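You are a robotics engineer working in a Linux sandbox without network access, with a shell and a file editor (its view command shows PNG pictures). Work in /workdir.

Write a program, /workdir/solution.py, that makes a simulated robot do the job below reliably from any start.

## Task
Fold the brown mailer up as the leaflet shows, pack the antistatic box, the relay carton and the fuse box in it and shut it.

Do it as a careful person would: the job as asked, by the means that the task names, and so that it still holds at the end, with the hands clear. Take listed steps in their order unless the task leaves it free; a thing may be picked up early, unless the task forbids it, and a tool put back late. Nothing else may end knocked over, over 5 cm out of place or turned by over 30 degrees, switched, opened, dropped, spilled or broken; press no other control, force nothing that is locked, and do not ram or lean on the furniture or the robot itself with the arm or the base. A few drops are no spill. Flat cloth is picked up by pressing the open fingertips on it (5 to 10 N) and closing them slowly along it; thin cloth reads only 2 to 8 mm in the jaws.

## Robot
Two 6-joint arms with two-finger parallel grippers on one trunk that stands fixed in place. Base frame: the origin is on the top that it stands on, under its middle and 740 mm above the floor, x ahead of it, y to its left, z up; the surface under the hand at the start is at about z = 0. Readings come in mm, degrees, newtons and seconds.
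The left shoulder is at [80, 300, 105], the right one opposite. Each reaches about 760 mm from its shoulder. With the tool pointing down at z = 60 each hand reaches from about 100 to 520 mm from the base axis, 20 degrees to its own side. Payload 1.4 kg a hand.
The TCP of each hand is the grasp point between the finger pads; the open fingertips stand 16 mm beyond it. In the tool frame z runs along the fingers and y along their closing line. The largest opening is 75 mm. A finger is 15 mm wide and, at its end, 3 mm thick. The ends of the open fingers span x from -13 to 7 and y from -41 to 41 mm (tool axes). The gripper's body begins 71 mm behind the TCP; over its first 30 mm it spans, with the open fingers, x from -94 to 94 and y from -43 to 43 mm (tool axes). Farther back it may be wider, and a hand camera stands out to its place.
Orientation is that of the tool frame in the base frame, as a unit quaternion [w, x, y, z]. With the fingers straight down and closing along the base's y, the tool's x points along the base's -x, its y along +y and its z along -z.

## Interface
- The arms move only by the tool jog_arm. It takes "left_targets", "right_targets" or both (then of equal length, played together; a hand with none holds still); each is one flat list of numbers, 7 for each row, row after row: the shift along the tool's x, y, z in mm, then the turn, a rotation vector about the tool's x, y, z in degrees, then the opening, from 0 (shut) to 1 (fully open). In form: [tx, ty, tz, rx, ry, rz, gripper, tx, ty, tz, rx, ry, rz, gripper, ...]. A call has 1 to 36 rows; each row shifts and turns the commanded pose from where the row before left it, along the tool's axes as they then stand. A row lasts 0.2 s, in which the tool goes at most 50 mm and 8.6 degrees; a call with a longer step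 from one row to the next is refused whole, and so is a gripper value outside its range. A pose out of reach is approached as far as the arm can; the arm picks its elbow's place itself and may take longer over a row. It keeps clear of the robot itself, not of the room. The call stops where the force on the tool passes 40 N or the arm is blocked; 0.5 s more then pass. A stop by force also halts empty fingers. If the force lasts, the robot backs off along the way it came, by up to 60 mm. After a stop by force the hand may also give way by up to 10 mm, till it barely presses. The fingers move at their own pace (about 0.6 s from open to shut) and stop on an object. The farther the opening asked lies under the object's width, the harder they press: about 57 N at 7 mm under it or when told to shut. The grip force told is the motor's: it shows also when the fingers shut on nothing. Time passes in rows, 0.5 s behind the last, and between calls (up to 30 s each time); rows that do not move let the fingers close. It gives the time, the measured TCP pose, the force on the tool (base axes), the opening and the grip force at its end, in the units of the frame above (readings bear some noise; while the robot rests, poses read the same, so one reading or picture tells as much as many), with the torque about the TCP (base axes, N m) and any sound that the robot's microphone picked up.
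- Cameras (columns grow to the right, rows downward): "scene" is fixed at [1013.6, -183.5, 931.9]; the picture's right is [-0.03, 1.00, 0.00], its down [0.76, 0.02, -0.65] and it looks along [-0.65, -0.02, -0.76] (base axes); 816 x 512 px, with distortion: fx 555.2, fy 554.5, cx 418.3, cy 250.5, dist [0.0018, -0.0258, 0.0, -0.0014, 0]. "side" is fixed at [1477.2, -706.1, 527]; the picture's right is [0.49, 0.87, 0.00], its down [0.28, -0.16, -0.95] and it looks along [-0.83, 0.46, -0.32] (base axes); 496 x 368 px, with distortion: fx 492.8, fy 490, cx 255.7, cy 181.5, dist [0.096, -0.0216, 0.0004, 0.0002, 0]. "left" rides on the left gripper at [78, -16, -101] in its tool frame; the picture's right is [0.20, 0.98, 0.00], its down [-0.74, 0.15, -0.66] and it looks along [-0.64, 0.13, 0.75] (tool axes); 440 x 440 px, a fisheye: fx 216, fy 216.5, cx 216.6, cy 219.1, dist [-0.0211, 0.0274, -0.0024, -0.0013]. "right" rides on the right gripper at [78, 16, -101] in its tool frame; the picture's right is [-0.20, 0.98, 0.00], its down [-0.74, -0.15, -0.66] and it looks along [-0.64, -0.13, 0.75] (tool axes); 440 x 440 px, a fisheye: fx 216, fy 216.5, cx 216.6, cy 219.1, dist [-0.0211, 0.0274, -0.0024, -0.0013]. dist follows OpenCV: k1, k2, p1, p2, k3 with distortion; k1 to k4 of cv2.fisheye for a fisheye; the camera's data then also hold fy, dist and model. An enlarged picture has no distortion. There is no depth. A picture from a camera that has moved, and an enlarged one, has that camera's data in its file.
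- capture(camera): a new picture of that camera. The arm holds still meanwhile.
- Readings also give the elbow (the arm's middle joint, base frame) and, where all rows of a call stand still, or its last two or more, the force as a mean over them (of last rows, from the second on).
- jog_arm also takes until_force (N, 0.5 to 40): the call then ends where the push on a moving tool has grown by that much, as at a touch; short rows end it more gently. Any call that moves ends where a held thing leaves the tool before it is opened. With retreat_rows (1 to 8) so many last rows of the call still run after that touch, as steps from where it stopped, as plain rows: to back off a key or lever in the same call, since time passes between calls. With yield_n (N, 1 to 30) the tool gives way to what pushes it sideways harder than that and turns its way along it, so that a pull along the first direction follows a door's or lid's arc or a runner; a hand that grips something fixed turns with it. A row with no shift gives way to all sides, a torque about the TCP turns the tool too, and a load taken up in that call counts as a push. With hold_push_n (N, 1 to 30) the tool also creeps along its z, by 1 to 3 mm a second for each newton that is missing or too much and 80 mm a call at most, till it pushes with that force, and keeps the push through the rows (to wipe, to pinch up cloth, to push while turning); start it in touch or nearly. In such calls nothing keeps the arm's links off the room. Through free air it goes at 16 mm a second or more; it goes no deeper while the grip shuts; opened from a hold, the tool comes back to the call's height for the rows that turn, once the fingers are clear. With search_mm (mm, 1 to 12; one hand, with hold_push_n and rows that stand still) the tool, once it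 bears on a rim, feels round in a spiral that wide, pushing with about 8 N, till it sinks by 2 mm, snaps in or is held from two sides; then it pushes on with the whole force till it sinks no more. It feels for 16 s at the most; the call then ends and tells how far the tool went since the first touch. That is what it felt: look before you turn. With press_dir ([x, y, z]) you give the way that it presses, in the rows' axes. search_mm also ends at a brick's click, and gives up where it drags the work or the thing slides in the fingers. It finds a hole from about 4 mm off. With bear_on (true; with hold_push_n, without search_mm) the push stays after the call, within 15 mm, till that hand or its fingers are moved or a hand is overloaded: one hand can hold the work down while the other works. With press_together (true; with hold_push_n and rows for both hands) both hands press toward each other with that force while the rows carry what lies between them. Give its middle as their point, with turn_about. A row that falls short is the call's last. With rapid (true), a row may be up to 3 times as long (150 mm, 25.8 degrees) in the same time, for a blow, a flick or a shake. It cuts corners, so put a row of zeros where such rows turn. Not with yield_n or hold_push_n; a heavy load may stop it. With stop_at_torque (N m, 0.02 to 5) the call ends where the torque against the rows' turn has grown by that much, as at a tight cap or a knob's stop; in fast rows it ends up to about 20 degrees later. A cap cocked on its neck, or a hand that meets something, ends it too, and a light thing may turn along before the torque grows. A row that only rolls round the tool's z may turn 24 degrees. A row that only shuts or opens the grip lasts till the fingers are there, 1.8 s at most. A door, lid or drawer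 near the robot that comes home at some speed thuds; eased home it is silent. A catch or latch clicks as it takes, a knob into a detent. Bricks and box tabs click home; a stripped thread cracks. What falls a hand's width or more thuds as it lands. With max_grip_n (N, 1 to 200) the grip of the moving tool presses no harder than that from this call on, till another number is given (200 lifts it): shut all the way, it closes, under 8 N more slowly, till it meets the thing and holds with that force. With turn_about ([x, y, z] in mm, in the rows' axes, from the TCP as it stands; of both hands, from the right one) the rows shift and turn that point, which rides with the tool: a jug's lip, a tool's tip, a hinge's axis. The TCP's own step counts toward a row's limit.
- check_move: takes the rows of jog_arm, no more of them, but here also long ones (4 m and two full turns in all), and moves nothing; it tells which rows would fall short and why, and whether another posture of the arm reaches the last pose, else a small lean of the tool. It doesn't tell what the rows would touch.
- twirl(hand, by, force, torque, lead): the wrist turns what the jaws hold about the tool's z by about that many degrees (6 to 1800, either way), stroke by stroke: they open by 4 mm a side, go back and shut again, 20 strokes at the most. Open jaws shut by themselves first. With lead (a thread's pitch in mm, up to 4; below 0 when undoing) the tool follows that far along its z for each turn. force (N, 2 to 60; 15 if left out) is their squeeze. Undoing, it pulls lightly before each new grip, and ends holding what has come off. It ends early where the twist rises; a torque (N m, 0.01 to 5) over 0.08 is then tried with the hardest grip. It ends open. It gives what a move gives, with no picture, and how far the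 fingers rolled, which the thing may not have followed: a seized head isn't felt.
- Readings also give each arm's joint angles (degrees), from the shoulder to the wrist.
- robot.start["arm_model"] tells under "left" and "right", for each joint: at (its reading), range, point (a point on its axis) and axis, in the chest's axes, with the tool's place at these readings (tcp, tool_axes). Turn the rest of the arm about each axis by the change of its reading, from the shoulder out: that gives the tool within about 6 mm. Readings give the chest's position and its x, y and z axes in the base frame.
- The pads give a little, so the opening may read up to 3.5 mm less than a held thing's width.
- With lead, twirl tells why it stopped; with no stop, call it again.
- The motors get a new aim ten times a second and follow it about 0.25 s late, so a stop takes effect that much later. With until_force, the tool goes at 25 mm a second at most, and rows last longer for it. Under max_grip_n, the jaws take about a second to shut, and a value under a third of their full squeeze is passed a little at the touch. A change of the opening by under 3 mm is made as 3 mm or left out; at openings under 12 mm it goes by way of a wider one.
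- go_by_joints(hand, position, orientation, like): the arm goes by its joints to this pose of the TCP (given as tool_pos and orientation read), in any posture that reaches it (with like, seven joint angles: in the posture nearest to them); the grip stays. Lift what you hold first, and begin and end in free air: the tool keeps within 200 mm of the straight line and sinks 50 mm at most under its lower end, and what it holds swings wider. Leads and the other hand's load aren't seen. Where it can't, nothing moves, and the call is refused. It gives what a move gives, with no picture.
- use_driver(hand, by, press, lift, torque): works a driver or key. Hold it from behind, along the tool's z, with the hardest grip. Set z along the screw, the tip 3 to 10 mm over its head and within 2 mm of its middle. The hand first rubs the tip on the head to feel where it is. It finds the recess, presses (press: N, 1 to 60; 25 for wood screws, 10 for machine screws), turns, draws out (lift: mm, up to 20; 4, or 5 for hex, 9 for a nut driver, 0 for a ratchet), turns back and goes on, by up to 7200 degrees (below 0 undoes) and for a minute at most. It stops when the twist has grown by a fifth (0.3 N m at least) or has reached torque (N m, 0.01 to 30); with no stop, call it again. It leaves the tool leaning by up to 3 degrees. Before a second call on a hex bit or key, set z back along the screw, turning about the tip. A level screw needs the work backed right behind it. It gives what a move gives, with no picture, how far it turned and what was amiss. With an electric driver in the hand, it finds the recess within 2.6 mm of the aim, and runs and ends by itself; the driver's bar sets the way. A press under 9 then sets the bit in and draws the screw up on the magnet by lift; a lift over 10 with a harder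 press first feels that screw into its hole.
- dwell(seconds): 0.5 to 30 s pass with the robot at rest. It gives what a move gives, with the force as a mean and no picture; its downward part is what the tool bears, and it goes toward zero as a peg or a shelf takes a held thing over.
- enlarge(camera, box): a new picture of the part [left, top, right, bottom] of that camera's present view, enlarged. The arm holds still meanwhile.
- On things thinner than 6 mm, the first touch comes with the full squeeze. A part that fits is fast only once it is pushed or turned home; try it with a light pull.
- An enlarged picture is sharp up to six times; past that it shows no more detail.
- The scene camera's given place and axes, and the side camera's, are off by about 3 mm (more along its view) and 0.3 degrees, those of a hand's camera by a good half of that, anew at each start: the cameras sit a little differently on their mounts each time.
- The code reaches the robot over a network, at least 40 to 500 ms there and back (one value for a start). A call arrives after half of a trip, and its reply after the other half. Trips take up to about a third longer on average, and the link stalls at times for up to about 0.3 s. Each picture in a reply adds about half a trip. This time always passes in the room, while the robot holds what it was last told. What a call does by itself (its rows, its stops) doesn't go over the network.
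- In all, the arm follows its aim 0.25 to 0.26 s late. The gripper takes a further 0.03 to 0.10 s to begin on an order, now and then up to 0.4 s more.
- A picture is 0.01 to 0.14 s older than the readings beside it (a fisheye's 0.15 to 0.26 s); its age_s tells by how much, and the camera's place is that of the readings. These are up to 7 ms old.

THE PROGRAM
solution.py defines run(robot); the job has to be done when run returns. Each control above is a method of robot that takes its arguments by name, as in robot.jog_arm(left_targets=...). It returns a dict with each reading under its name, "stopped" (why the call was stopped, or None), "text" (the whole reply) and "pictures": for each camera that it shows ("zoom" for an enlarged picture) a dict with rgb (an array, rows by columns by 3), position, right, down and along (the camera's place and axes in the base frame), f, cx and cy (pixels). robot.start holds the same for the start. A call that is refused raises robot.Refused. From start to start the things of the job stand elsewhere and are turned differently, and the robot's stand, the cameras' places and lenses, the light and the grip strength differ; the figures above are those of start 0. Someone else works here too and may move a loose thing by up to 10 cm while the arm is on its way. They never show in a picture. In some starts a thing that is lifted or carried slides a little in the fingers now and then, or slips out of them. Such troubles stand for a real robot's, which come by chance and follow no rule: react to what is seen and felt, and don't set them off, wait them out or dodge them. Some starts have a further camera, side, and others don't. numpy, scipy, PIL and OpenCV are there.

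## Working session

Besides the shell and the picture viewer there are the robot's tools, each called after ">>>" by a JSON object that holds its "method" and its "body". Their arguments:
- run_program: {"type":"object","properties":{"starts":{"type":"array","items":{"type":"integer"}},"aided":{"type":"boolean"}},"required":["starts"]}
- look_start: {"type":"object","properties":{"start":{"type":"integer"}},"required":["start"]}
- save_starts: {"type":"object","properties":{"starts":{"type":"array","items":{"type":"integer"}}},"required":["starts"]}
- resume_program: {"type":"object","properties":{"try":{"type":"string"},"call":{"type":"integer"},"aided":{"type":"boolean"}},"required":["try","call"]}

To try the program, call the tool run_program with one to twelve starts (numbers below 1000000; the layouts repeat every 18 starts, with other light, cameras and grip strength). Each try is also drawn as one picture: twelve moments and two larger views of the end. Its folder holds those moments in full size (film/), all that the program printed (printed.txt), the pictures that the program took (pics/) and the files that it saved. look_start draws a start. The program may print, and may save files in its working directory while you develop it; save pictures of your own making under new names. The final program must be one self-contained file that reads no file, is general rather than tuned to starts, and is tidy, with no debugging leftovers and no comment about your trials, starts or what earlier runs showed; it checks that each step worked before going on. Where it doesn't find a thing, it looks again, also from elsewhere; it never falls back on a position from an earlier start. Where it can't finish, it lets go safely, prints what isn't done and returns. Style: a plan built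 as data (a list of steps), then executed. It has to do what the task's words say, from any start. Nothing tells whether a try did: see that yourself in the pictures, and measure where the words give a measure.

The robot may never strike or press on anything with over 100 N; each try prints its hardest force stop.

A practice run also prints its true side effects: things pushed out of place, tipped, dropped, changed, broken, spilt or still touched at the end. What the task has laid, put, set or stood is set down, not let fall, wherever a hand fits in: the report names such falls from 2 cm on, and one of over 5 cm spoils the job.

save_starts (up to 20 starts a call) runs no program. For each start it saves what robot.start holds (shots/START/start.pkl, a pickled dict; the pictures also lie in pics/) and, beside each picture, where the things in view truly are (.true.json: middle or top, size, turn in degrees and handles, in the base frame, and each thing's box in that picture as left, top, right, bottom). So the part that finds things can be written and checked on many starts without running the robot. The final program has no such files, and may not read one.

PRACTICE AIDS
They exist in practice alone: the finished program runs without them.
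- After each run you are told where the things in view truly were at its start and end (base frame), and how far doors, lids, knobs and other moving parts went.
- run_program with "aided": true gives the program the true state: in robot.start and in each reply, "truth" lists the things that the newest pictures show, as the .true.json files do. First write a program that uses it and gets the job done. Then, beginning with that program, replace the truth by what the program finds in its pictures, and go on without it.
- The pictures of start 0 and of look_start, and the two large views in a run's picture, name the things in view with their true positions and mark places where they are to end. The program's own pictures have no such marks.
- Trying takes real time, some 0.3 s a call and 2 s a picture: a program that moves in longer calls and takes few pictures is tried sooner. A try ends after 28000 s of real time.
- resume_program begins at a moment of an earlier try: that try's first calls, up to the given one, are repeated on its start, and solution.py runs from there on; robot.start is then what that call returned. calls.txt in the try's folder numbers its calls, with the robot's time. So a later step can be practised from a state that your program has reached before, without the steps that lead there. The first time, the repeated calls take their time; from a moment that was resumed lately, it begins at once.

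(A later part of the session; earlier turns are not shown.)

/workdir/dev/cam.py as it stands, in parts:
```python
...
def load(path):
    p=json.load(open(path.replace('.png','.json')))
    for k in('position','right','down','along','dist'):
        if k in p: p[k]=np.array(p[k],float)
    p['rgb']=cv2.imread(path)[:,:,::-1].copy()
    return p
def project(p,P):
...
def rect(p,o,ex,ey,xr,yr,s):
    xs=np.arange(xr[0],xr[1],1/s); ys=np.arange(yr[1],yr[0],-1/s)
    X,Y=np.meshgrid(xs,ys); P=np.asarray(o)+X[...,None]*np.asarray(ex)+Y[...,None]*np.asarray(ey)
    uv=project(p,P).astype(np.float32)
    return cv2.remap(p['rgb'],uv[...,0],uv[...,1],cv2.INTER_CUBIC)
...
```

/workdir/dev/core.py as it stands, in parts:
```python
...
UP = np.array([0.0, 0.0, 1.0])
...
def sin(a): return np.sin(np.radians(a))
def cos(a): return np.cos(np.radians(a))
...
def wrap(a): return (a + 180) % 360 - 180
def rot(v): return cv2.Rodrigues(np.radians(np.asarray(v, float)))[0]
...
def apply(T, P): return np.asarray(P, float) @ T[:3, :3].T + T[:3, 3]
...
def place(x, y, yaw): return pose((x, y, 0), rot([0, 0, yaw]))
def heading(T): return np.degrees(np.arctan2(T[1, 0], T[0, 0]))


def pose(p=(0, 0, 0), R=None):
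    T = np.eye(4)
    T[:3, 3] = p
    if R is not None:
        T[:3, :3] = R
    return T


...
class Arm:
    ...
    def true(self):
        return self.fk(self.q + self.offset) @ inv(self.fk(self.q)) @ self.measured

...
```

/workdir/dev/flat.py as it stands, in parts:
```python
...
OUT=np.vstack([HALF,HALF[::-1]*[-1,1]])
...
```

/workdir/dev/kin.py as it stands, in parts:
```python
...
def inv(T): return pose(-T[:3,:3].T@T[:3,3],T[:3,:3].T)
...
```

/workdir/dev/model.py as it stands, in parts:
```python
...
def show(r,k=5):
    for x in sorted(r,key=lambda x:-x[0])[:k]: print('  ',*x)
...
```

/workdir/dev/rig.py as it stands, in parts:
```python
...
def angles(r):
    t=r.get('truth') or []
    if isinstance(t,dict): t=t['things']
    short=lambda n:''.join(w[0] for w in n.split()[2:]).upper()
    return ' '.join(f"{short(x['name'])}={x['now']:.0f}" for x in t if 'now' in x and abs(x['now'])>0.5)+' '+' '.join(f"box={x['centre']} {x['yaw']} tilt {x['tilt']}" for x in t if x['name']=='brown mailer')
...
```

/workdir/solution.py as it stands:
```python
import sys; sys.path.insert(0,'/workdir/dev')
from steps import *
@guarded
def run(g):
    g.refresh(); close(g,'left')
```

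View /workdir/out/m1.png

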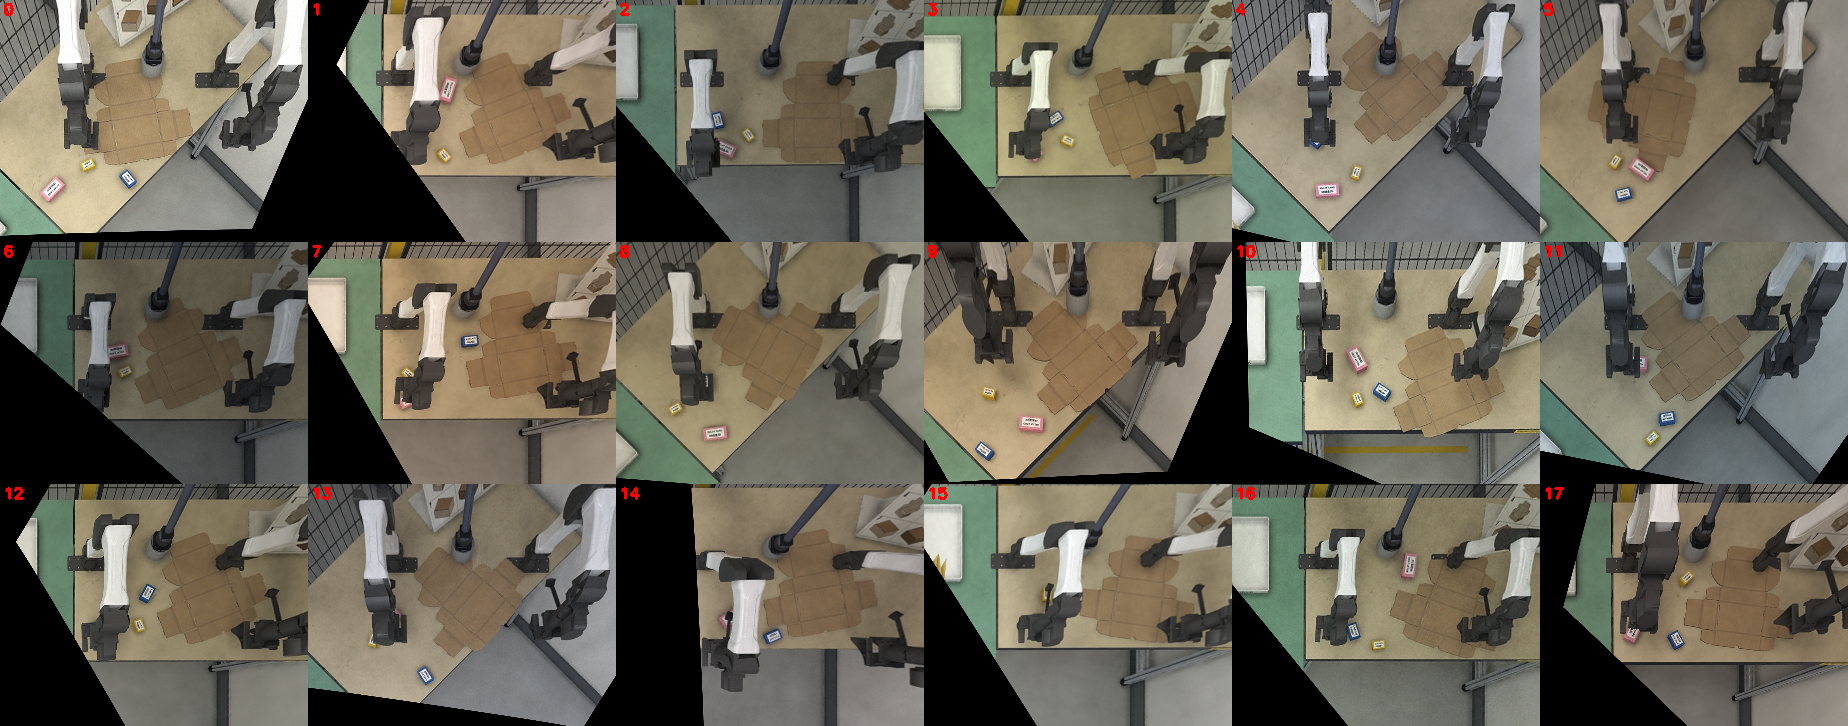

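```bash
cd /workdir; python3 -c "
import json; t=json.load(open('shots/0/pics/000_scene.true.json')); print(type(t), list(t) if isinstance(t,dict) else len(t)); T=t['things'] if isinstance(t,dict) else t
for x in T[:6]: print(str(x)[:400])
"
cat > dev/gt.py <<'E'
import json,glob,pickle,numpy as np
ITEM={'antistatic box':'pink','relay carton':'blue','fuse box':'yellow'}
def truth(s):
    o={}
    for f in glob.glob(f'/workdir/shots/{s}/pics/*.true.json'):
        t=json.load(open(f)); t=t['things'] if isinstance(t,dict) else t
        for x in t:
            if x['name']=='brown mailer' or x['name'] in ITEM: o[x['name']]=(*x['centre'],x['yaw'])
    return o
def start(s): return pickle.load(open(f'/workdir/shots/{s}/start.pkl','rb'))
E
python3 -c "
import sys; sys.path.insert(0,'dev')
from gt import *; from cam import *; from core import *
np.set_printoptions(suppress=True,precision=2,linewidth=200)
from flat import OUT
for s in range(18):
    S=start(s); T=truth(s); p=S['pictures']['scene']; L=np.log(cv2.blur(p['rgb'].astype(np.float32),(2,2))+4)
    def col(P):
        u=project(p,P).round().astype(int); c=L[u[:,1].clip(0,511),u[:,0].clip(0,815)]; return np.c_[c[:,0]-c[:,1],c[:,2]-c[:,1],c[:,1]]
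    x,y,z,a=T['brown mailer']; M=place(x,y,a); G=np.random.rand(300,3)*[200,400,0]-[100,120,0]; card=np.median(col(apply(M,G)),0)
    G=np.random.rand(2000,3)*[350,300,0]+[50,-330,0]; G=[g for g in G if cv2.pointPolygonTest(OUT.astype(np.float32),tuple(apply(inv(M),g)[:2]),True)<-10]; c=col(np.array(G)); c=c[c[:,1]<np.percentile(c[:,1],50)]; tab=np.median(c,0)
    o=f'{s} table {tab} card {card-tab}'
    for n,(l,w) in zip(ITEM,((105,54),(70,45),(56,36))):
        if n in T:
            x,y,z,a=T[n]; o+=f' {ITEM[n]} '+str(np.median(col(apply(place(x,y,a),[(sx*(l/2-3),k*w*.3,18) for sx in(1,-1) for k in(-1,0,1)])),0)-tab)
    print(o)
"
```

```text
<class 'dict'> ['time_s', 'things']
{'name': 'brown mailer', 'centre': [294.0, -70.0, 2.0], 'size': [216.0, 133.0, 3.0], 'yaw': 100.0, 'tilt': 0, 'foot_top_z': [0.0, 3.0], 'box': [422, 254, 536, 316]}
{'name': 'antistatic box', 'centre': [561.0, -452.0, 9.0], 'size': [105.0, 54.0, 18.0], 'yaw': -44.0, 'tilt': 0, 'foot_top_z': [0.0, 18.0], 'box': [239, 365, 305, 426]}
{'name': 'brown mailer inside', 'top': [290.0, -71.0, 3.0], 'size': [172.0, 106.0], 'yaw': 100.0}
{'name': 'relay carton', 'centre': [516.0, -112.0, 9.0], 'size': [70.0, 45.0, 18.0], 'yaw': 39.0, 'tilt': 0, 'foot_top_z': [0.0, 18.0], 'box': [439, 354, 483, 398]}
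{'name': 'fuse box', 'centre': [452.0, -293.0, 9.0], 'size': [56.0, 36.0, 17.0], 'yaw': -65.0, 'tilt': 0, 'foot_top_z': [0.0, 17.0], 'box': [349, 330, 383, 359]}
{'name': 'brown mailer left inner wall', 'centre': [331.0, -283.0, 2.0], 'handles': [[335.0, -309.0, 2.0]], 'moves': 'turns', 'axis': [-0.99, -0.17, 0.0], 'pivot': [325.0, -250.0, 2.0], 'now': 0.0, 'shut_open': [90.0, 0.0], 'box': [360, 271, 396, 323]}
0 table [ 0.07 -0.22  5.09] card [ 0.09 -0.08 -0.14] pink [0.13 0.14 0.01] blue [-0.49  0.65 -0.42] yellow [-0.01  0.    0.17]
1 table [ 0.13 -0.22  5.04] card [ 0.1  -0.1  -0.25] pink [ 0.28  0.25 -0.2 ] blue [-0.06  0.19 -0.84] yellow [ 0.08 -0.7   0.07]
2 table [ 0.06 -0.2   4.71] card [ 0.09 -0.07 -0.2 ] pink [ 0.02  0.11 -0.72] blue [-0.39  0.58 -0.51] yellow [ 0.02 -0.1  -0.04]
3 table [ 0.07 -0.31  5.01] card [ 0.09 -0.07 -0.28] pink [-0.04  0.2  -0.75] blue [-0.18  0.39 -0.59] yellow [ 0.03 -0.3   0.12]
4 table [ 0.06 -0.16  4.98] card [ 0.1  -0.07 -0.28] pink [ 0.27  0.26 -0.07] blue [-0.08  0.2  -0.9 ] yellow [ 0.05 -0.5   0.13]
5 table [ 0.1  -0.24  4.88] card [ 0.08 -0.06 -0.32] pink [ 0.24  0.23 -0.28] blue [-0.3   0.52 -0.43] yellow [ 0.07 -0.39 -0.12]
6 table [ 0.06 -0.19  4.5 ] card [ 0.09 -0.07 -0.18] pink [0.13 0.26 0.13] blue [-0.07  0.22 -0.65] yellow [ 0.07 -0.58  0.02]
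7 table [ 0.16 -0.29  5.  ] card [ 0.11 -0.08 -0.31] pink [-0.05  0.2  -0.77] blue [-0.38  0.6  -0.65] yellow [ 0.01 -0.14 -0.08]
8 table [ 0.1  -0.27  4.82] card [ 0.09 -0.07 -0.16] pink [ 0.24  0.24 -0.05] blue [-0.08  0.2  -0.93] yellow [ 0.06 -0.47  0.11]
9 table [ 0.14 -0.28  4.88] card [ 0.1  -0.06 -0.13] pink [ 0.32  0.29 -0.02] blue [-0.35  0.54 -0.16] yellow [ 0.09 -0.77  0.06]
10 table [ 0.06 -0.22  5.05] card [ 0.08 -0.08 -0.12] pink [ 0.3   0.26 -0.12] blue [-0.23  0.39 -0.27] yellow [ 0.05 -0.54  0.12]
11 table [ 0.01 -0.14  4.85] card [ 0.09 -0.07 -0.2 ] pink [-0.04  0.11 -0.52] blue [-0.05  0.12  0.27] yellow [-0.    0.01  0.14]
12 table [ 0.08 -0.24  4.92] card [ 0.1  -0.08 -0.29] pink [-0.07  0.2  -0.74] blue [-0.51  0.67 -0.61] yellow [ 0.06 -0.51  0.06]
13 table [ 0.07 -0.17  4.85] card [ 0.09 -0.07 -0.16] pink [-0.09  0.17 -0.61] blue [-0.17  0.33 -0.08] yellow [-0.05  0.12  0.  ]
14 table [ 0.09 -0.18  4.9 ] card [ 0.11 -0.09 -0.28] pink [ 0.08  0.18 -0.02] blue [-0.28  0.46 -0.32] yellow [-0.07  0.19 -0.4 ]
15 table [ 0.07 -0.2   5.03] card [ 0.1  -0.08 -0.25] pink [-0.09  0.2  -0.92] blue [-0.08  0.2   0.41] yellow [-0.   -0.12 -0.91]
16 table [ 0.05 -0.23  4.97] card [ 0.1  -0.07 -0.31] pink [ 0.33  0.27 -0.4 ] blue [-0.26  0.45 -0.62] yellow [ 0.07 -0.57  0.06]
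17 table [ 0.13 -0.24  4.8 ] card [ 0.09 -0.07 -0.17] pink [ 0.11  0.26 -0.46] blue [-0.17  0.31 -0.19] yellow [ 0.  0. -0.]
```

```bash
cd /workdir; python3 -c "
import sys; sys.path.insert(0,'dev')
from gt import *; from cam import *; from core import *
np.set_printoptions(suppress=True,precision=0,linewidth=200)
from flat import OUT
for s in range(18):
    S=start(s); T=truth(s); x,y,z,a=T['brown mailer']; M=place(x,y,a); d=lambda p:-cv2.pointPolygonTest(OUT.astype(np.float32),tuple(apply(inv(M),p)[:2]),True)
    p=S['pictures']['scene']; print(s,f'mast {d([0,0,0]):.0f} Lsh {d([80,300,0]):.0f} Rsh {d([80,-300,0]):.0f}',p['position'],round(p['f']),S['pictures']['side']['position'])
"; cat runs/020_start1/solution.py | head -30; cat runs/014_start1/solution.py | head -30
```

```text
0 mast 27 Lsh 176 Rsh 37 [1014. -184.  932.] 555 [1477. -706.  527.]
1 mast 33 Lsh 5 Rsh 300 [ 693. -451.  891.] 567 [  984. -1327.   797.]
2 mast 100 Lsh -38 Rsh 324 [ 660. -288. 1028.] 444 [ 589.  308. 1181.]
3 mast 95 Lsh 11 Rsh 360 [ 994. -697. 1597.] 702 [ 900. -593.  546.]
4 mast -68 Lsh 35 Rsh 108 [1448. -276. 1492.] 702 [1157. -374.  482.]
5 mast 35 Lsh 294 Rsh -26 [1455. -108. 1433.] 702 [1129. -348.  511.]
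6 mast -8 Lsh 46 Rsh 224 [ 849. -411. 1239.] 702 [ 276. -745.  494.]
7 mast 92 Lsh -52 Rsh 354 [ 770. -661. 1193.] 612 [1043. -966.  428.]
8 mast 22 Lsh 77 Rsh 61 [ 830. -145. 1019.] 441 [1193. -304.  361.]
9 mast 4 Lsh 76 Rsh 72 [1247.  -55.  720.] 666 [1987. -315.  864.]
10 mast 176 Lsh 40 Rsh 400 [1359. -232. 1065.] 702 [1807. -782.  579.]
11 mast -43 Lsh 48 Rsh 84 [1341. -222.  941.] 702 [2285. -401. 1041.]
12 mast 63 Lsh -10 Rsh 330 [ 658. -443.  876.] 483 [ 1228. -1239.   550.]
13 mast -13 Lsh 26 Rsh 88 [ 847. -149.  948.] 505 [1843. -195.  820.]
14 mast 46 Lsh -4 Rsh 303 [ 349. -523.  866.] 504 [  594. -1090.   370.]
15 mast 139 Lsh -97 Rsh 338 [ 996. -960. 1327.] 702 [ 484. -758.  481.]
16 mast 196 Lsh -47 Rsh 368 [1035. -684. 1591.] 702 [ 839. -691.  386.]
17 mast 101 Lsh -44 Rsh 305 [ 894. -460.  726.] 578 [ 1812. -2213.   662.]
import sys; sys.path.insert(0,'/workdir/dev')
from ops import *
def run(robot):
    out=open('out.txt','w'); sys.stdout=out
    g=Rig(robot); rs=np.random.RandomState(1); D=[]
    m=robot.start['arm_model']; g.chain={h:Chain(m[h]) for h in H}
    def rec(k): D.append({'k':k,**{h:(g.aim[h].copy(),g.pose(h),g.q(h),g.force(h)) for h in H}})
    rec('start'); g.go(left=g.aim['left'],right=g.aim['right'],still=3); rec('still')
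    for i in range(12):
        T={}
        for h,s in(('left',1),('right',-1)):
            while 1:
                t=tool([rs.uniform(220,400),s*rs.uniform(170,330),rs.uniform(80,160)],-s*rs.uniform(0,70),rs.uniform(15,50),rs.uniform(-40,40))
                q,e=g.chain[h].ik(t,g.q(h))
                if e<.1 and g.chain[h].margin(q).min()>12: break
            T[h]=t
        g.go(**T); rec('big')
        for j in range(4):
            a=(20,10,5,3)[j]
            g.go(**{h:g.aim[h]@pose(rs.uniform(-a,a,3),rot(rs.uniform(-a,a,3)/4)) for h in H},v=60); rec(a)
        if i%4==0: g.go(left=g.aim['left'],right=g.aim['right'],still=5); rec('still')
    pickle.dump((D,m),open('id.pkl','wb')); out.close()
import sys,time; sys.path.insert(0,'/workdir/dev')
from rig import *
def run(robot):
    out=open('out.txt','w'); sys.stdout=out
    print('start',time.time()); g=Rig(robot)
    def rows(h,T):
        D=inv(g.pose(h))@T; return [float(x) for x in (*D[:3,3],*rotvec(D[:3,:3]),1)]
    for d in (140,100,80,60):
        r=robot.check_move(left_targets=rows('left',tool([300,d,100],-30)),right_targets=rows('right',tool([300,-d,100],30)))
        print(d,time.time(),{k:v for k,v in r.items() if k!='pictures'})
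    for p in ([100,100,80],[100,50,80],[100,0,80]):
        r=robot.check_move(left_targets=rows('left',tool(p,-80))); print(p,r['text'])
    robot.dwell(seconds=25)
    print('end',time.time()); out.close()
```

```bash
cd /workdir; python3 -c "
import sys; sys.path.insert(0,'dev')
from gt import *; from cam import *; from core import *; from flat import OUT
ims=[]
for s,c in((4,(20,0)),(8,(20,0)),(7,(80,280)),(3,(80,280))):
    S=start(s); p=S['pictures']['scene']; x,y,z,a=truth(s)['brown mailer']
    im=cv2.resize(p['rgb'][:,:,::-1],None,fx=4,fy=4,interpolation=cv2.INTER_CUBIC); u=project(p,apply(place(x,y,a),np.c_[OUT,0*OUT[:,0]]))*4+1.5
    cv2.polylines(im,[u.round().astype(np.int32)],True,(0,255,255),1); u=(project(p,[*c,0])*4).astype(int); ims.append(im[u[1]-200:u[1]+160,u[0]-220:u[0]+220])
cv2.imwrite('out/m1.png',np.hstack(ims))"
```

```text
(no output)
```

View /workdir/out/m1.png

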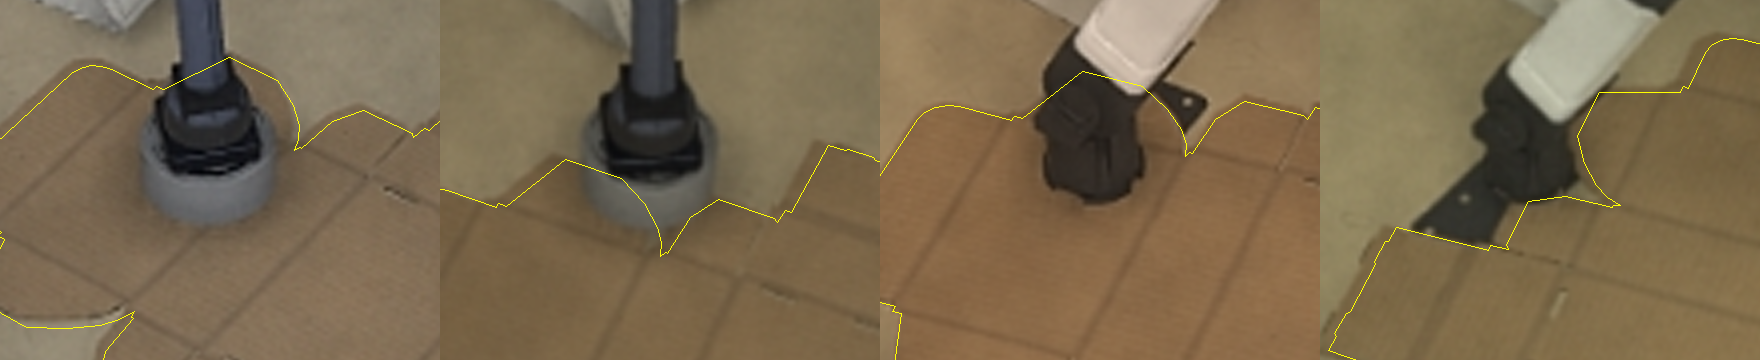

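```bash
mkdir -p /workdir/src; cd /workdir
cp dev/core.py src/core.py
cat > src/shape.py <<'E'
from core import *


# ---------------------------------------------------------------- the mailer
# Its frame: X along the base, +Y toward the lid. A panel is (parent, point on its hinge, way out, outline).

def arc(x, y, radius, first, last, count):
    return [(x + radius * cos(a), y + radius * sin(a)) for a in np.linspace(first, last, count)]


def mirrored(points, flip):
    points = np.array(points, float)
    return np.vstack([points, points[::-1] * flip])


PANELS = {
    "base": (None, None, None, mirrored([(108.3, -66.6), (108.3, 66.6)], (-1, 1))),
    "front": ("base", (0, -66.6), (0, -1), mirrored([*arc(0, -134, 11, 60, 0, 2), (105, -134), (105, -66.6)], (-1, 1))),
    "back": ("base", (0, 66.6), (0, 1), mirrored([(105, 66.6), (105, 134.6)], (-1, 1))),
    "lid": ("back", (0, 134.6), (0, 1), mirrored([(97, 134.6), (97, 263.5)], (-1, 1))),
    "tuck": ("lid", (0, 263.5), (0, 1), mirrored([(92.8, 263.5), *arc(70.8, 303.5, 22, 0, 90, 4)], (-1, 1))),
}
for s, k in ((1, "+"), (-1, "-")):
    for name, parent, hinge, outline in (
            ("outer", "base", 108.3, mirrored([(108.3, 68), (176.3, 68)], (1, -1))),
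            ("top", "outer" + k, 176.3, mirrored([(176.3, 63.6), (183, 63.6)], (1, -1))),
            ("inner", "top" + k, 183, mirrored([(183, 63.6), (248, 60)], (1, -1))),
            ("front ear", "front", 105, [(105, -69.5), (105, -132.5), (142, -130), (166, -117), (166, -70)]),
            ("back ear", "back", 105, [(105, 69.5), (105, 132.5), (142, 130), (166, 117), (166, 70)]),
            ("wing", "lid", 97, [(97, 135), (112, 140), (124, 148), (140, 165), (155.4, 190), (155.4, 236), (97, 257)])):
        PANELS[name + k] = (parent, (s * hinge, 0), (s, 0), np.array(outline, float) * (s, 1))

BLANK = mirrored([*arc(0, -134, 11, 90, 0, 4), (105, -134), (105, -132.5), (142, -130), (166, -117), (166, -73),
                  (163, -69.5), (176.3, -68), (176.3, -63.6), (248, -60), (248, -46.5), (250, -45), (250, -25),
                  (248, -23), (248, 23), (250, 25), (250, 45), (248, 46.5), (248, 60), (176.3, 63.6), (176.3, 68),
                  (163, 69.5), (166, 73), (166, 117), (142, 130), (105, 132.5), (105, 134.6), (100, 136), (112, 140),
                  (124, 148), (140, 165), (155.4, 190), (155.4, 236), (97, 257), (97, 263.3), (92.8, 263.3),
                  *arc(70.8, 303.5, 22, 0, 90, 5)], (-1, 1))


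def frame(panel, angles):
    """Takes a panel's points on the flat blank to where they are with the creases at `angles`."""
    parent, hinge, out, _ = PANELS[panel]
    if parent is None:
        return np.eye(4)
    p, R = np.array([*hinge, 1.5]), rot(np.array([out[1], -out[0], 0]) * angles.get(panel, 0))
    return frame(parent, angles) @ pose(p - R @ p, R)


def lifted(points, z=0.0):
    return np.c_[points, np.zeros(len(points)) + z]


def depth(outline, point):
    """How far (mm) a point lies inside an outline; below 0 outside."""
    return cv2.pointPolygonTest(np.asarray(outline, np.float32)[:, :2].copy(), (float(point[0]), float(point[1])), True)


def along(outline, step):
    """Points along an anticlockwise outline, with their outward normals."""
    points, normals = [], []
    for a, b in zip(outline, np.roll(outline, -1, 0)):
        length = np.linalg.norm(b - a)
        if length >= 8:
            t, count = (b - a) / length, max(1, int((length - 3) / step))
            points += [a + (1.5 + (i + 0.5) / count * (length - 3)) * t for i in range(count)]
            normals += [(t[1], -t[0])] * count
    return np.array(points), np.array(normals)


class Item:
    def __init__(self, name, size, tint):
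        self.name, self.size, self.tint = name, np.array(size, float), np.array(tint)
        self.corners = np.array([(x, y, z) for z in (0, 1) for x, y in ((.5, .5), (-.5, .5), (-.5, -.5), (.5, -.5))]) * size
        self.T = None

    def outline(self, T=None):
        return apply(self.T if T is None else T, self.corners[:4])[:, :2]


CARD_TINT = np.array([0.092, -0.073])        # tints are (log red/green, log blue/green), less the table's
ITEMS = {"antistatic box": ((105, 54, 18), (0.30, 0.26)),
         "relay carton": ((70, 45, 18), (-0.50, 0.65)),
         "fuse box": ((56, 36, 17), (0.07, -0.72))}
E
cat > src/sight.py <<'E'
from shape import *


# ---------------------------------------------------------------- seeing

class View:
    """A picture, and the place T of the camera that took it."""

    def __init__(self, picture, camera):
        self.lens, self.camera = picture, camera
        self.given = self.T = pose(picture["position"], np.c_[picture["right"], picture["down"], picture["along"]])
        self.log = np.log(cv2.GaussianBlur(picture["rgb"].astype(np.float32), (0, 0), 0.7) + 4)
        self.tint = self.log[..., [0, 2]] - self.log[..., [1]]
        self.size = np.array(self.log.shape[1::-1])

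    def project(self, P, T=None):
        T, lens = self.T if T is None else T, self.lens
        x, y, z = np.moveaxis((np.asarray(P, float) - T[:3, 3]) @ T[:3, :3], -1, 0)
        if lens.get("model") == "fisheye":
            r, k = np.hypot(x, y) + 1e-9, lens["dist"]
            a = np.arctan2(r, z)
            u, v = np.array([x, y]) / r * a * (1 + k[0] * a ** 2 + k[1] * a ** 4 + k[2] * a ** 6 + k[3] * a ** 8)
        else:
            u, v = np.clip(np.array([x, y]) / np.maximum(z, 1e-3), -1.8, 1.8)
            if lens.get("model") == "radial":
                k, r = lens["dist"], u * u + v * v
                g = 1 + k[0] * r + k[1] * r ** 2 + k[4] * r ** 3
                u, v = u * g + 2 * k[2] * u * v + k[3] * (r + 2 * u * u), v * g + k[2] * (r + 2 * v * v) + 2 * k[3] * u * v
        return np.stack([lens["f"] * u + lens["cx"], lens.get("fy", lens["f"]) * v + lens["cy"]], -1)

    def holds(self, pixels, margin=0):
        return ((pixels >= margin) & (pixels <= self.size - 1 - margin)).all(-1)

    def scale(self, P):
        """Pixels per millimetre at P."""
        return self.lens["f"] / np.linalg.norm(P - self.T[:3, 3], axis=-1)


def sample(image, pixels):
    pixels = np.asarray(pixels, np.float32)
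    grid = pixels if pixels.ndim == 3 else pixels[None]
    values = cv2.remap(image, grid[..., 0].copy(), grid[..., 1].copy(), cv2.INTER_LINEAR, borderMode=cv2.BORDER_REPLICATE)
    return values if pixels.ndim == 3 else values[0]


CELL = 4.0                                   # mm per cell of the map of the table top
CORNER = np.array([-400.0, -900.0])
CELLS = lifted(np.mgrid[0:325, 0:450].reshape(2, -1).T * CELL + CORNER).reshape(325, 450, 3)


def from_above(view, image, z=0):
    pixels = view.project(CELLS + z * UP)
    return sample(image, pixels), view.holds(pixels)


def table_tint(view):
    """The table's tint in this picture: of two common tints that lie the card's tint apart."""
    tint, seen = from_above(view, cv2.blur(view.tint, (3, 3)))
    tint = tint[seen & (np.hypot(CELLS[..., 0] - 250, CELLS[..., 1]) < 550)]
    bins = np.arange(-0.7, 0.5, 0.01)
    table, card = (cv2.GaussianBlur(np.histogram2d(*(tint - d).T, (bins, bins))[0], (0, 0), 1.5) for d in (0, CARD_TINT))
    return bins[list(np.unravel_index(np.argmax(table * card), table.shape))] + 0.005


def card_and_table(view):
    """Masks of what looks like card and of what looks like table."""
    tint = cv2.blur(view.tint, (3, 3)) - view.table
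    to_card, to_table = np.linalg.norm(tint - CARD_TINT, axis=-1), np.linalg.norm(tint, axis=-1)
    return (to_card < np.minimum(to_table, 0.09)), (to_table < np.minimum(to_card, 0.07))


def find_table(views):
    """The outline of the part of the table that the views show."""
    mask = 0
    for view in views:
        table, seen = from_above(view, card_and_table(view)[1].astype(np.float32))
        mask = mask | cv2.morphologyEx(((table > 0.5) & seen).astype(np.uint8), cv2.MORPH_OPEN, np.ones((7, 7)))
    _, labels, stats, _ = cv2.connectedComponentsWithStats(mask)
    large = 1 + np.flatnonzero(stats[1:, cv2.CC_STAT_AREA] > 500)
    cells = CELLS[np.isin(labels, large)][:, :2].astype(np.float32)
    return cv2.convexHull(cells)[:, 0] if len(cells) else None


def find_blank(views):
    """The pose of the flat blank whose outline best parts card from table, and the share of it that is seen."""
    votes = 0
    for view in views:
        card, table = card_and_table(view)
        vote, seen = from_above(view, card.astype(np.float32) - table)
        votes = votes + vote * seen
    votes, best = np.clip(votes, -1, 1).astype(np.float32), (0, None)
    for yaw in range(0, 360, 3):
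        outline = apply(place(0, 0, yaw), lifted(BLANK))[:, 1::-1] / CELL + 95
        inside = cv2.fillPoly(np.zeros((191, 191), np.float32), [np.round(outline * 16).astype(np.int32)], 1, shift=4)
        scores = cv2.filter2D(votes, -1, 2 * inside - cv2.dilate(inside, np.ones((13, 13))), borderType=cv2.BORDER_CONSTANT)
        cell = np.unravel_index(np.argmax(scores), scores.shape)
        if scores[cell] / inside.sum() > best[0]:
            best = (scores[cell] / inside.sum(), place(*CELLS[cell][:2], yaw))
    return best[1], best[0]


def find_item(view, item, table, z=0, near=None):
    """The pose of an item lying at height z, and the misfit (mm) of its outline; None if it isn't seen whole."""
    tint = view.tint - view.table
    share = tint @ item.tint / (item.tint @ item.tint)
    stray = np.abs(tint @ [-item.tint[1], item.tint[0]]) / (item.tint @ item.tint)
    mask = ((share > 0.55) & (stray < 0.12 + 0.2 * share)).astype(np.uint8)
    mask = cv2.morphologyEx(mask, cv2.MORPH_OPEN, np.ones((2, 2)), anchor=(0, 0)) if False else mask
    above, seen = from_above(view, mask.astype(np.float32), z + item.size[2])
    allowed = cv2.fillPoly(np.zeros(seen.shape, np.uint8), [np.round((table[:, ::-1] - CORNER[::-1]) / CELL).astype(np.int32)], 1)
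    allowed = cv2.dilate(allowed, np.ones((9, 9))) * seen
    if near is not None:
        allowed *= np.linalg.norm(CELLS[..., :2] - near[:2], axis=-1) < 160
    ring = np.zeros((41, 41), np.float32)
    cv2.circle(ring, (20, 20), int(np.hypot(*item.size[:2]) / 2 / CELL) + 6, -1, -1)
    cv2.circle(ring, (20, 20), int(np.hypot(*item.size[:2]) / 2 / CELL) + 2, 1, -1)
    scores = cv2.filter2D(above * seen, -1, ring) * allowed
    cell = np.unravel_index(np.argmax(scores), scores.shape)
    if scores[cell] * CELL ** 2 < 0.08 * item.size[0] * item.size[1]:
        return None
    centre = CELLS[cell] + z * UP
    reach = np.hypot(*item.size[:2]) / 2 + 22
    around = view.project([centre + (reach * cos(a), reach * sin(a), h) for a in range(0, 360, 30) for h in (0, 18)])
    mask = mask * cv2.fillPoly(np.zeros_like(mask), [cv2.convexHull(np.round(around).astype(np.int32))], 1)
    _, labels, stats, _ = cv2.connectedComponentsWithStats(mask)
    areas = stats[1:, cv2.CC_STAT_AREA]
    pixels = np.argwhere(np.isin(labels, 1 + np.flatnonzero(areas > 0.1 * areas.max())))[:, ::-1]
    ways = np.array([(cos(a), sin(a)) for a in range(0, 360, 10)])
    extent, scale = (pixels @ ways.T).max(0) + 0.3, view.scale(centre)
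    posed = lambda x: pose(z * UP) @ place(*x)
    misfit = lambda x: ((view.project(apply(posed(x), item.corners)) @ ways.T).max(0) - extent) / scale
    fit = min((least_squares(misfit, [*centre[:2], yaw], max_nfev=20) for yaw in (0, 45, 90, 135)), key=lambda f: f.cost)
    return posed(fit.x), np.sqrt(np.mean(fit.fun ** 2))
E
cat > dev/t2.py <<'E'
import sys,time; sys.path[:0]=['/workdir/src','/workdir/dev']
from sight import *; from gt import *; from cam import rect
np.set_printoptions(suppress=True,precision=1,linewidth=200)
ims=[]
for s in range(18):
    S=start(s); T=truth(s); t0=time.time(); v=View(S['pictures']['scene'],'scene'); v.table=table_tint(v); tab=find_table([v]); M,sh=find_blank([v]); x,y,z,a=T['brown mailer']
    o=f'{s} tint {v.table*100} blank {np.r_[M[:2,3]-(x,y),wrap(heading(M)-a)]} {sh:.2f}'
    im=rect(v.lens,(0,0,0),(0,1,0),(-1,0,0),(-700,700),(-800,300),0.22)[:,:,::-1].copy(); px=lambda P:np.round(np.c_[P[:,1]+700,P[:,0]+300]*0.22).astype(np.int32); cv2.polylines(im,[px(tab)],True,(0,0,255))
    for n,(size,tint) in ITEMS.items():
        it=Item(n,size,tint); r=find_item(v,it,tab)
        if r is None or n not in T: o+=' | -' ; continue
        x,y,z,a=T[n]; o+=f' | {np.r_[r[0][:2,3]-(x,y),wrap(2*(heading(r[0])-a))/2]} {r[1]:.1f}'
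    print(o,f'{time.time()-t0:.1f}s'); ims.append(im)
cv2.imwrite('/workdir/out/m1.png',np.vstack([np.hstack(ims[i:i+6]) for i in range(0,18,6)]))
E
python3 dev/t2.py
```

```text
0 tint [  7.5 -22.5] blank [  2. -10.   2.] 1.08 | [ 2.8 -6.8  0.1] 2.2 | [ 0.4 -8.7 -0.1] 2.6 | [-207.2 -541.1   14.8] 9.1 1.8s
1 tint [ 13.5 -24.5] blank [-6.  9. -1.] 1.22 | [-9.  10.8  2.2] 3.5 | - | [-683.3 -202.3   44. ] 6.7 1.7s
2 tint [  6.5 -19.5] blank [ -7. -14.   0.] 1.03 | [ -4.6   1.1 -10. ] 10.2 | [-2.2 -9.3  0.2] 3.3 | [-632.6 -269.5   53.1] 7.6 1.7s
3 tint [  7.5 -31.5] blank [-10.  -2.   2.] 1.05 | [ 23.3  32.7 -86.9] 29.0 | [-1.8  2.8  4.9] 9.1 | [-610.6 -259.8   10. ] 7.9 1.8s
4 tint [  6.5 -15.5] blank [-7. -5.  0.] 1.17 | [-5.1 -4.1 -0.2] 2.2 | [11.8 -1.5 -9. ] 17.6 | [-327.4 -633.3  -37.8] 11.6 1.7s
5 tint [ 10.5 -23.5] blank [-19.  -4.   1.] 0.93 | [-17.2  -1.8   0.3] 1.1 | [-14.5  -1.9   0.4] 3.4 | [-230.4 -482.   -22.6] 9.6 1.9s
6 tint [  5.5 -18.5] blank [2. 3. 0.] 1.21 | [ 0.3 13.9 -0.9] 8.3 | - | [-546.8 -158.9  -30.5] 6.8 1.8s
7 tint [ 16.5 -29.5] blank [-5.  6.  2.] 1.12 | [ 17.7 -19.3 -85.8] 26.0 | [ 0.   3.  -0.2] 3.4 | [-560.9  -54.9   27.6] 8.3 2.0s
8 tint [  9.5 -26.5] blank [ -3. -11.  -1.] 1.18 | [-5.1 -6.   0. ] 2.1 | - | [-305.6 -342.9   11.9] 11.5 1.8s
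9 tint [ 13.5 -27.5] blank [-14.  -4.   1.] 1.19 | [-6.8 -4.3 -0.7] 1.4 | [-5.8 -5.5  0.3] 2.3 | [-171. -441.   52.] 5.0 1.8s
10 tint [  5.5 -22.5] blank [-4. -9. -1.] 1.10 | [  0.8 -10.2  -0.3] 2.2 | [-0.7 -9.3 -2.2] 2.8 | [ 0.2 -9.   0.1] 2.5 1.7s
11 tint [  0.5 -14.5] blank [  2. -12.   1.] 1.18 | [ -0.3  25.7 -86.3] 19.5 | [-0.9 -8.6  1.2] 2.6 | [-421.3 -582.2  -13.3] 8.4 1.7s
12 tint [  8.5 -24.5] blank [0. 4. 0.] 1.20 | - | [-2.1  6.   0.5] 2.9 | [-609.9 -220.4   62.9] 8.0 1.6s
13 tint [  7.5 -16.5] blank [ 5. -5. -1.] 1.16 | [-24.7  36.4  70.6] 34.0 | [ 4.1 -1.6  0.5] 2.7 | [-167.2 -432.7  -29.8] 11.2 1.7s
14 tint [ 10.5 -20.5] blank [-4. 11.  1.] 1.17 | [  1.2 -12.5  29.9] 18.3 | [-3.3  8.3  1.3] 3.0 | [-449.9 -209.8   12.7] 9.7 1.8s
15 tint [  7.5 -21.5] blank [-14.   7.  -1.] 1.06 | - | - | [-545.  -158.7   70.5] 9.6 1.5s
16 tint [  6.5 -23.5] blank [-10.   3.   1.] 0.97 | [-9.2  3.5 -0.3] 2.0 | [-6.9  2.1 -2.9] 4.3 | [-717.2 -265.   -23.7] 9.5 1.8s
17 tint [ 12.5 -23.5] blank [ 7. -4.  1.] 1.14 | [ 23.6 -10.3   2.6] 17.7 | [ 4.6 -3.8 -1.3] 2.6 | [-380.3 -270.4  -53.8] 4.8 1.9s
```

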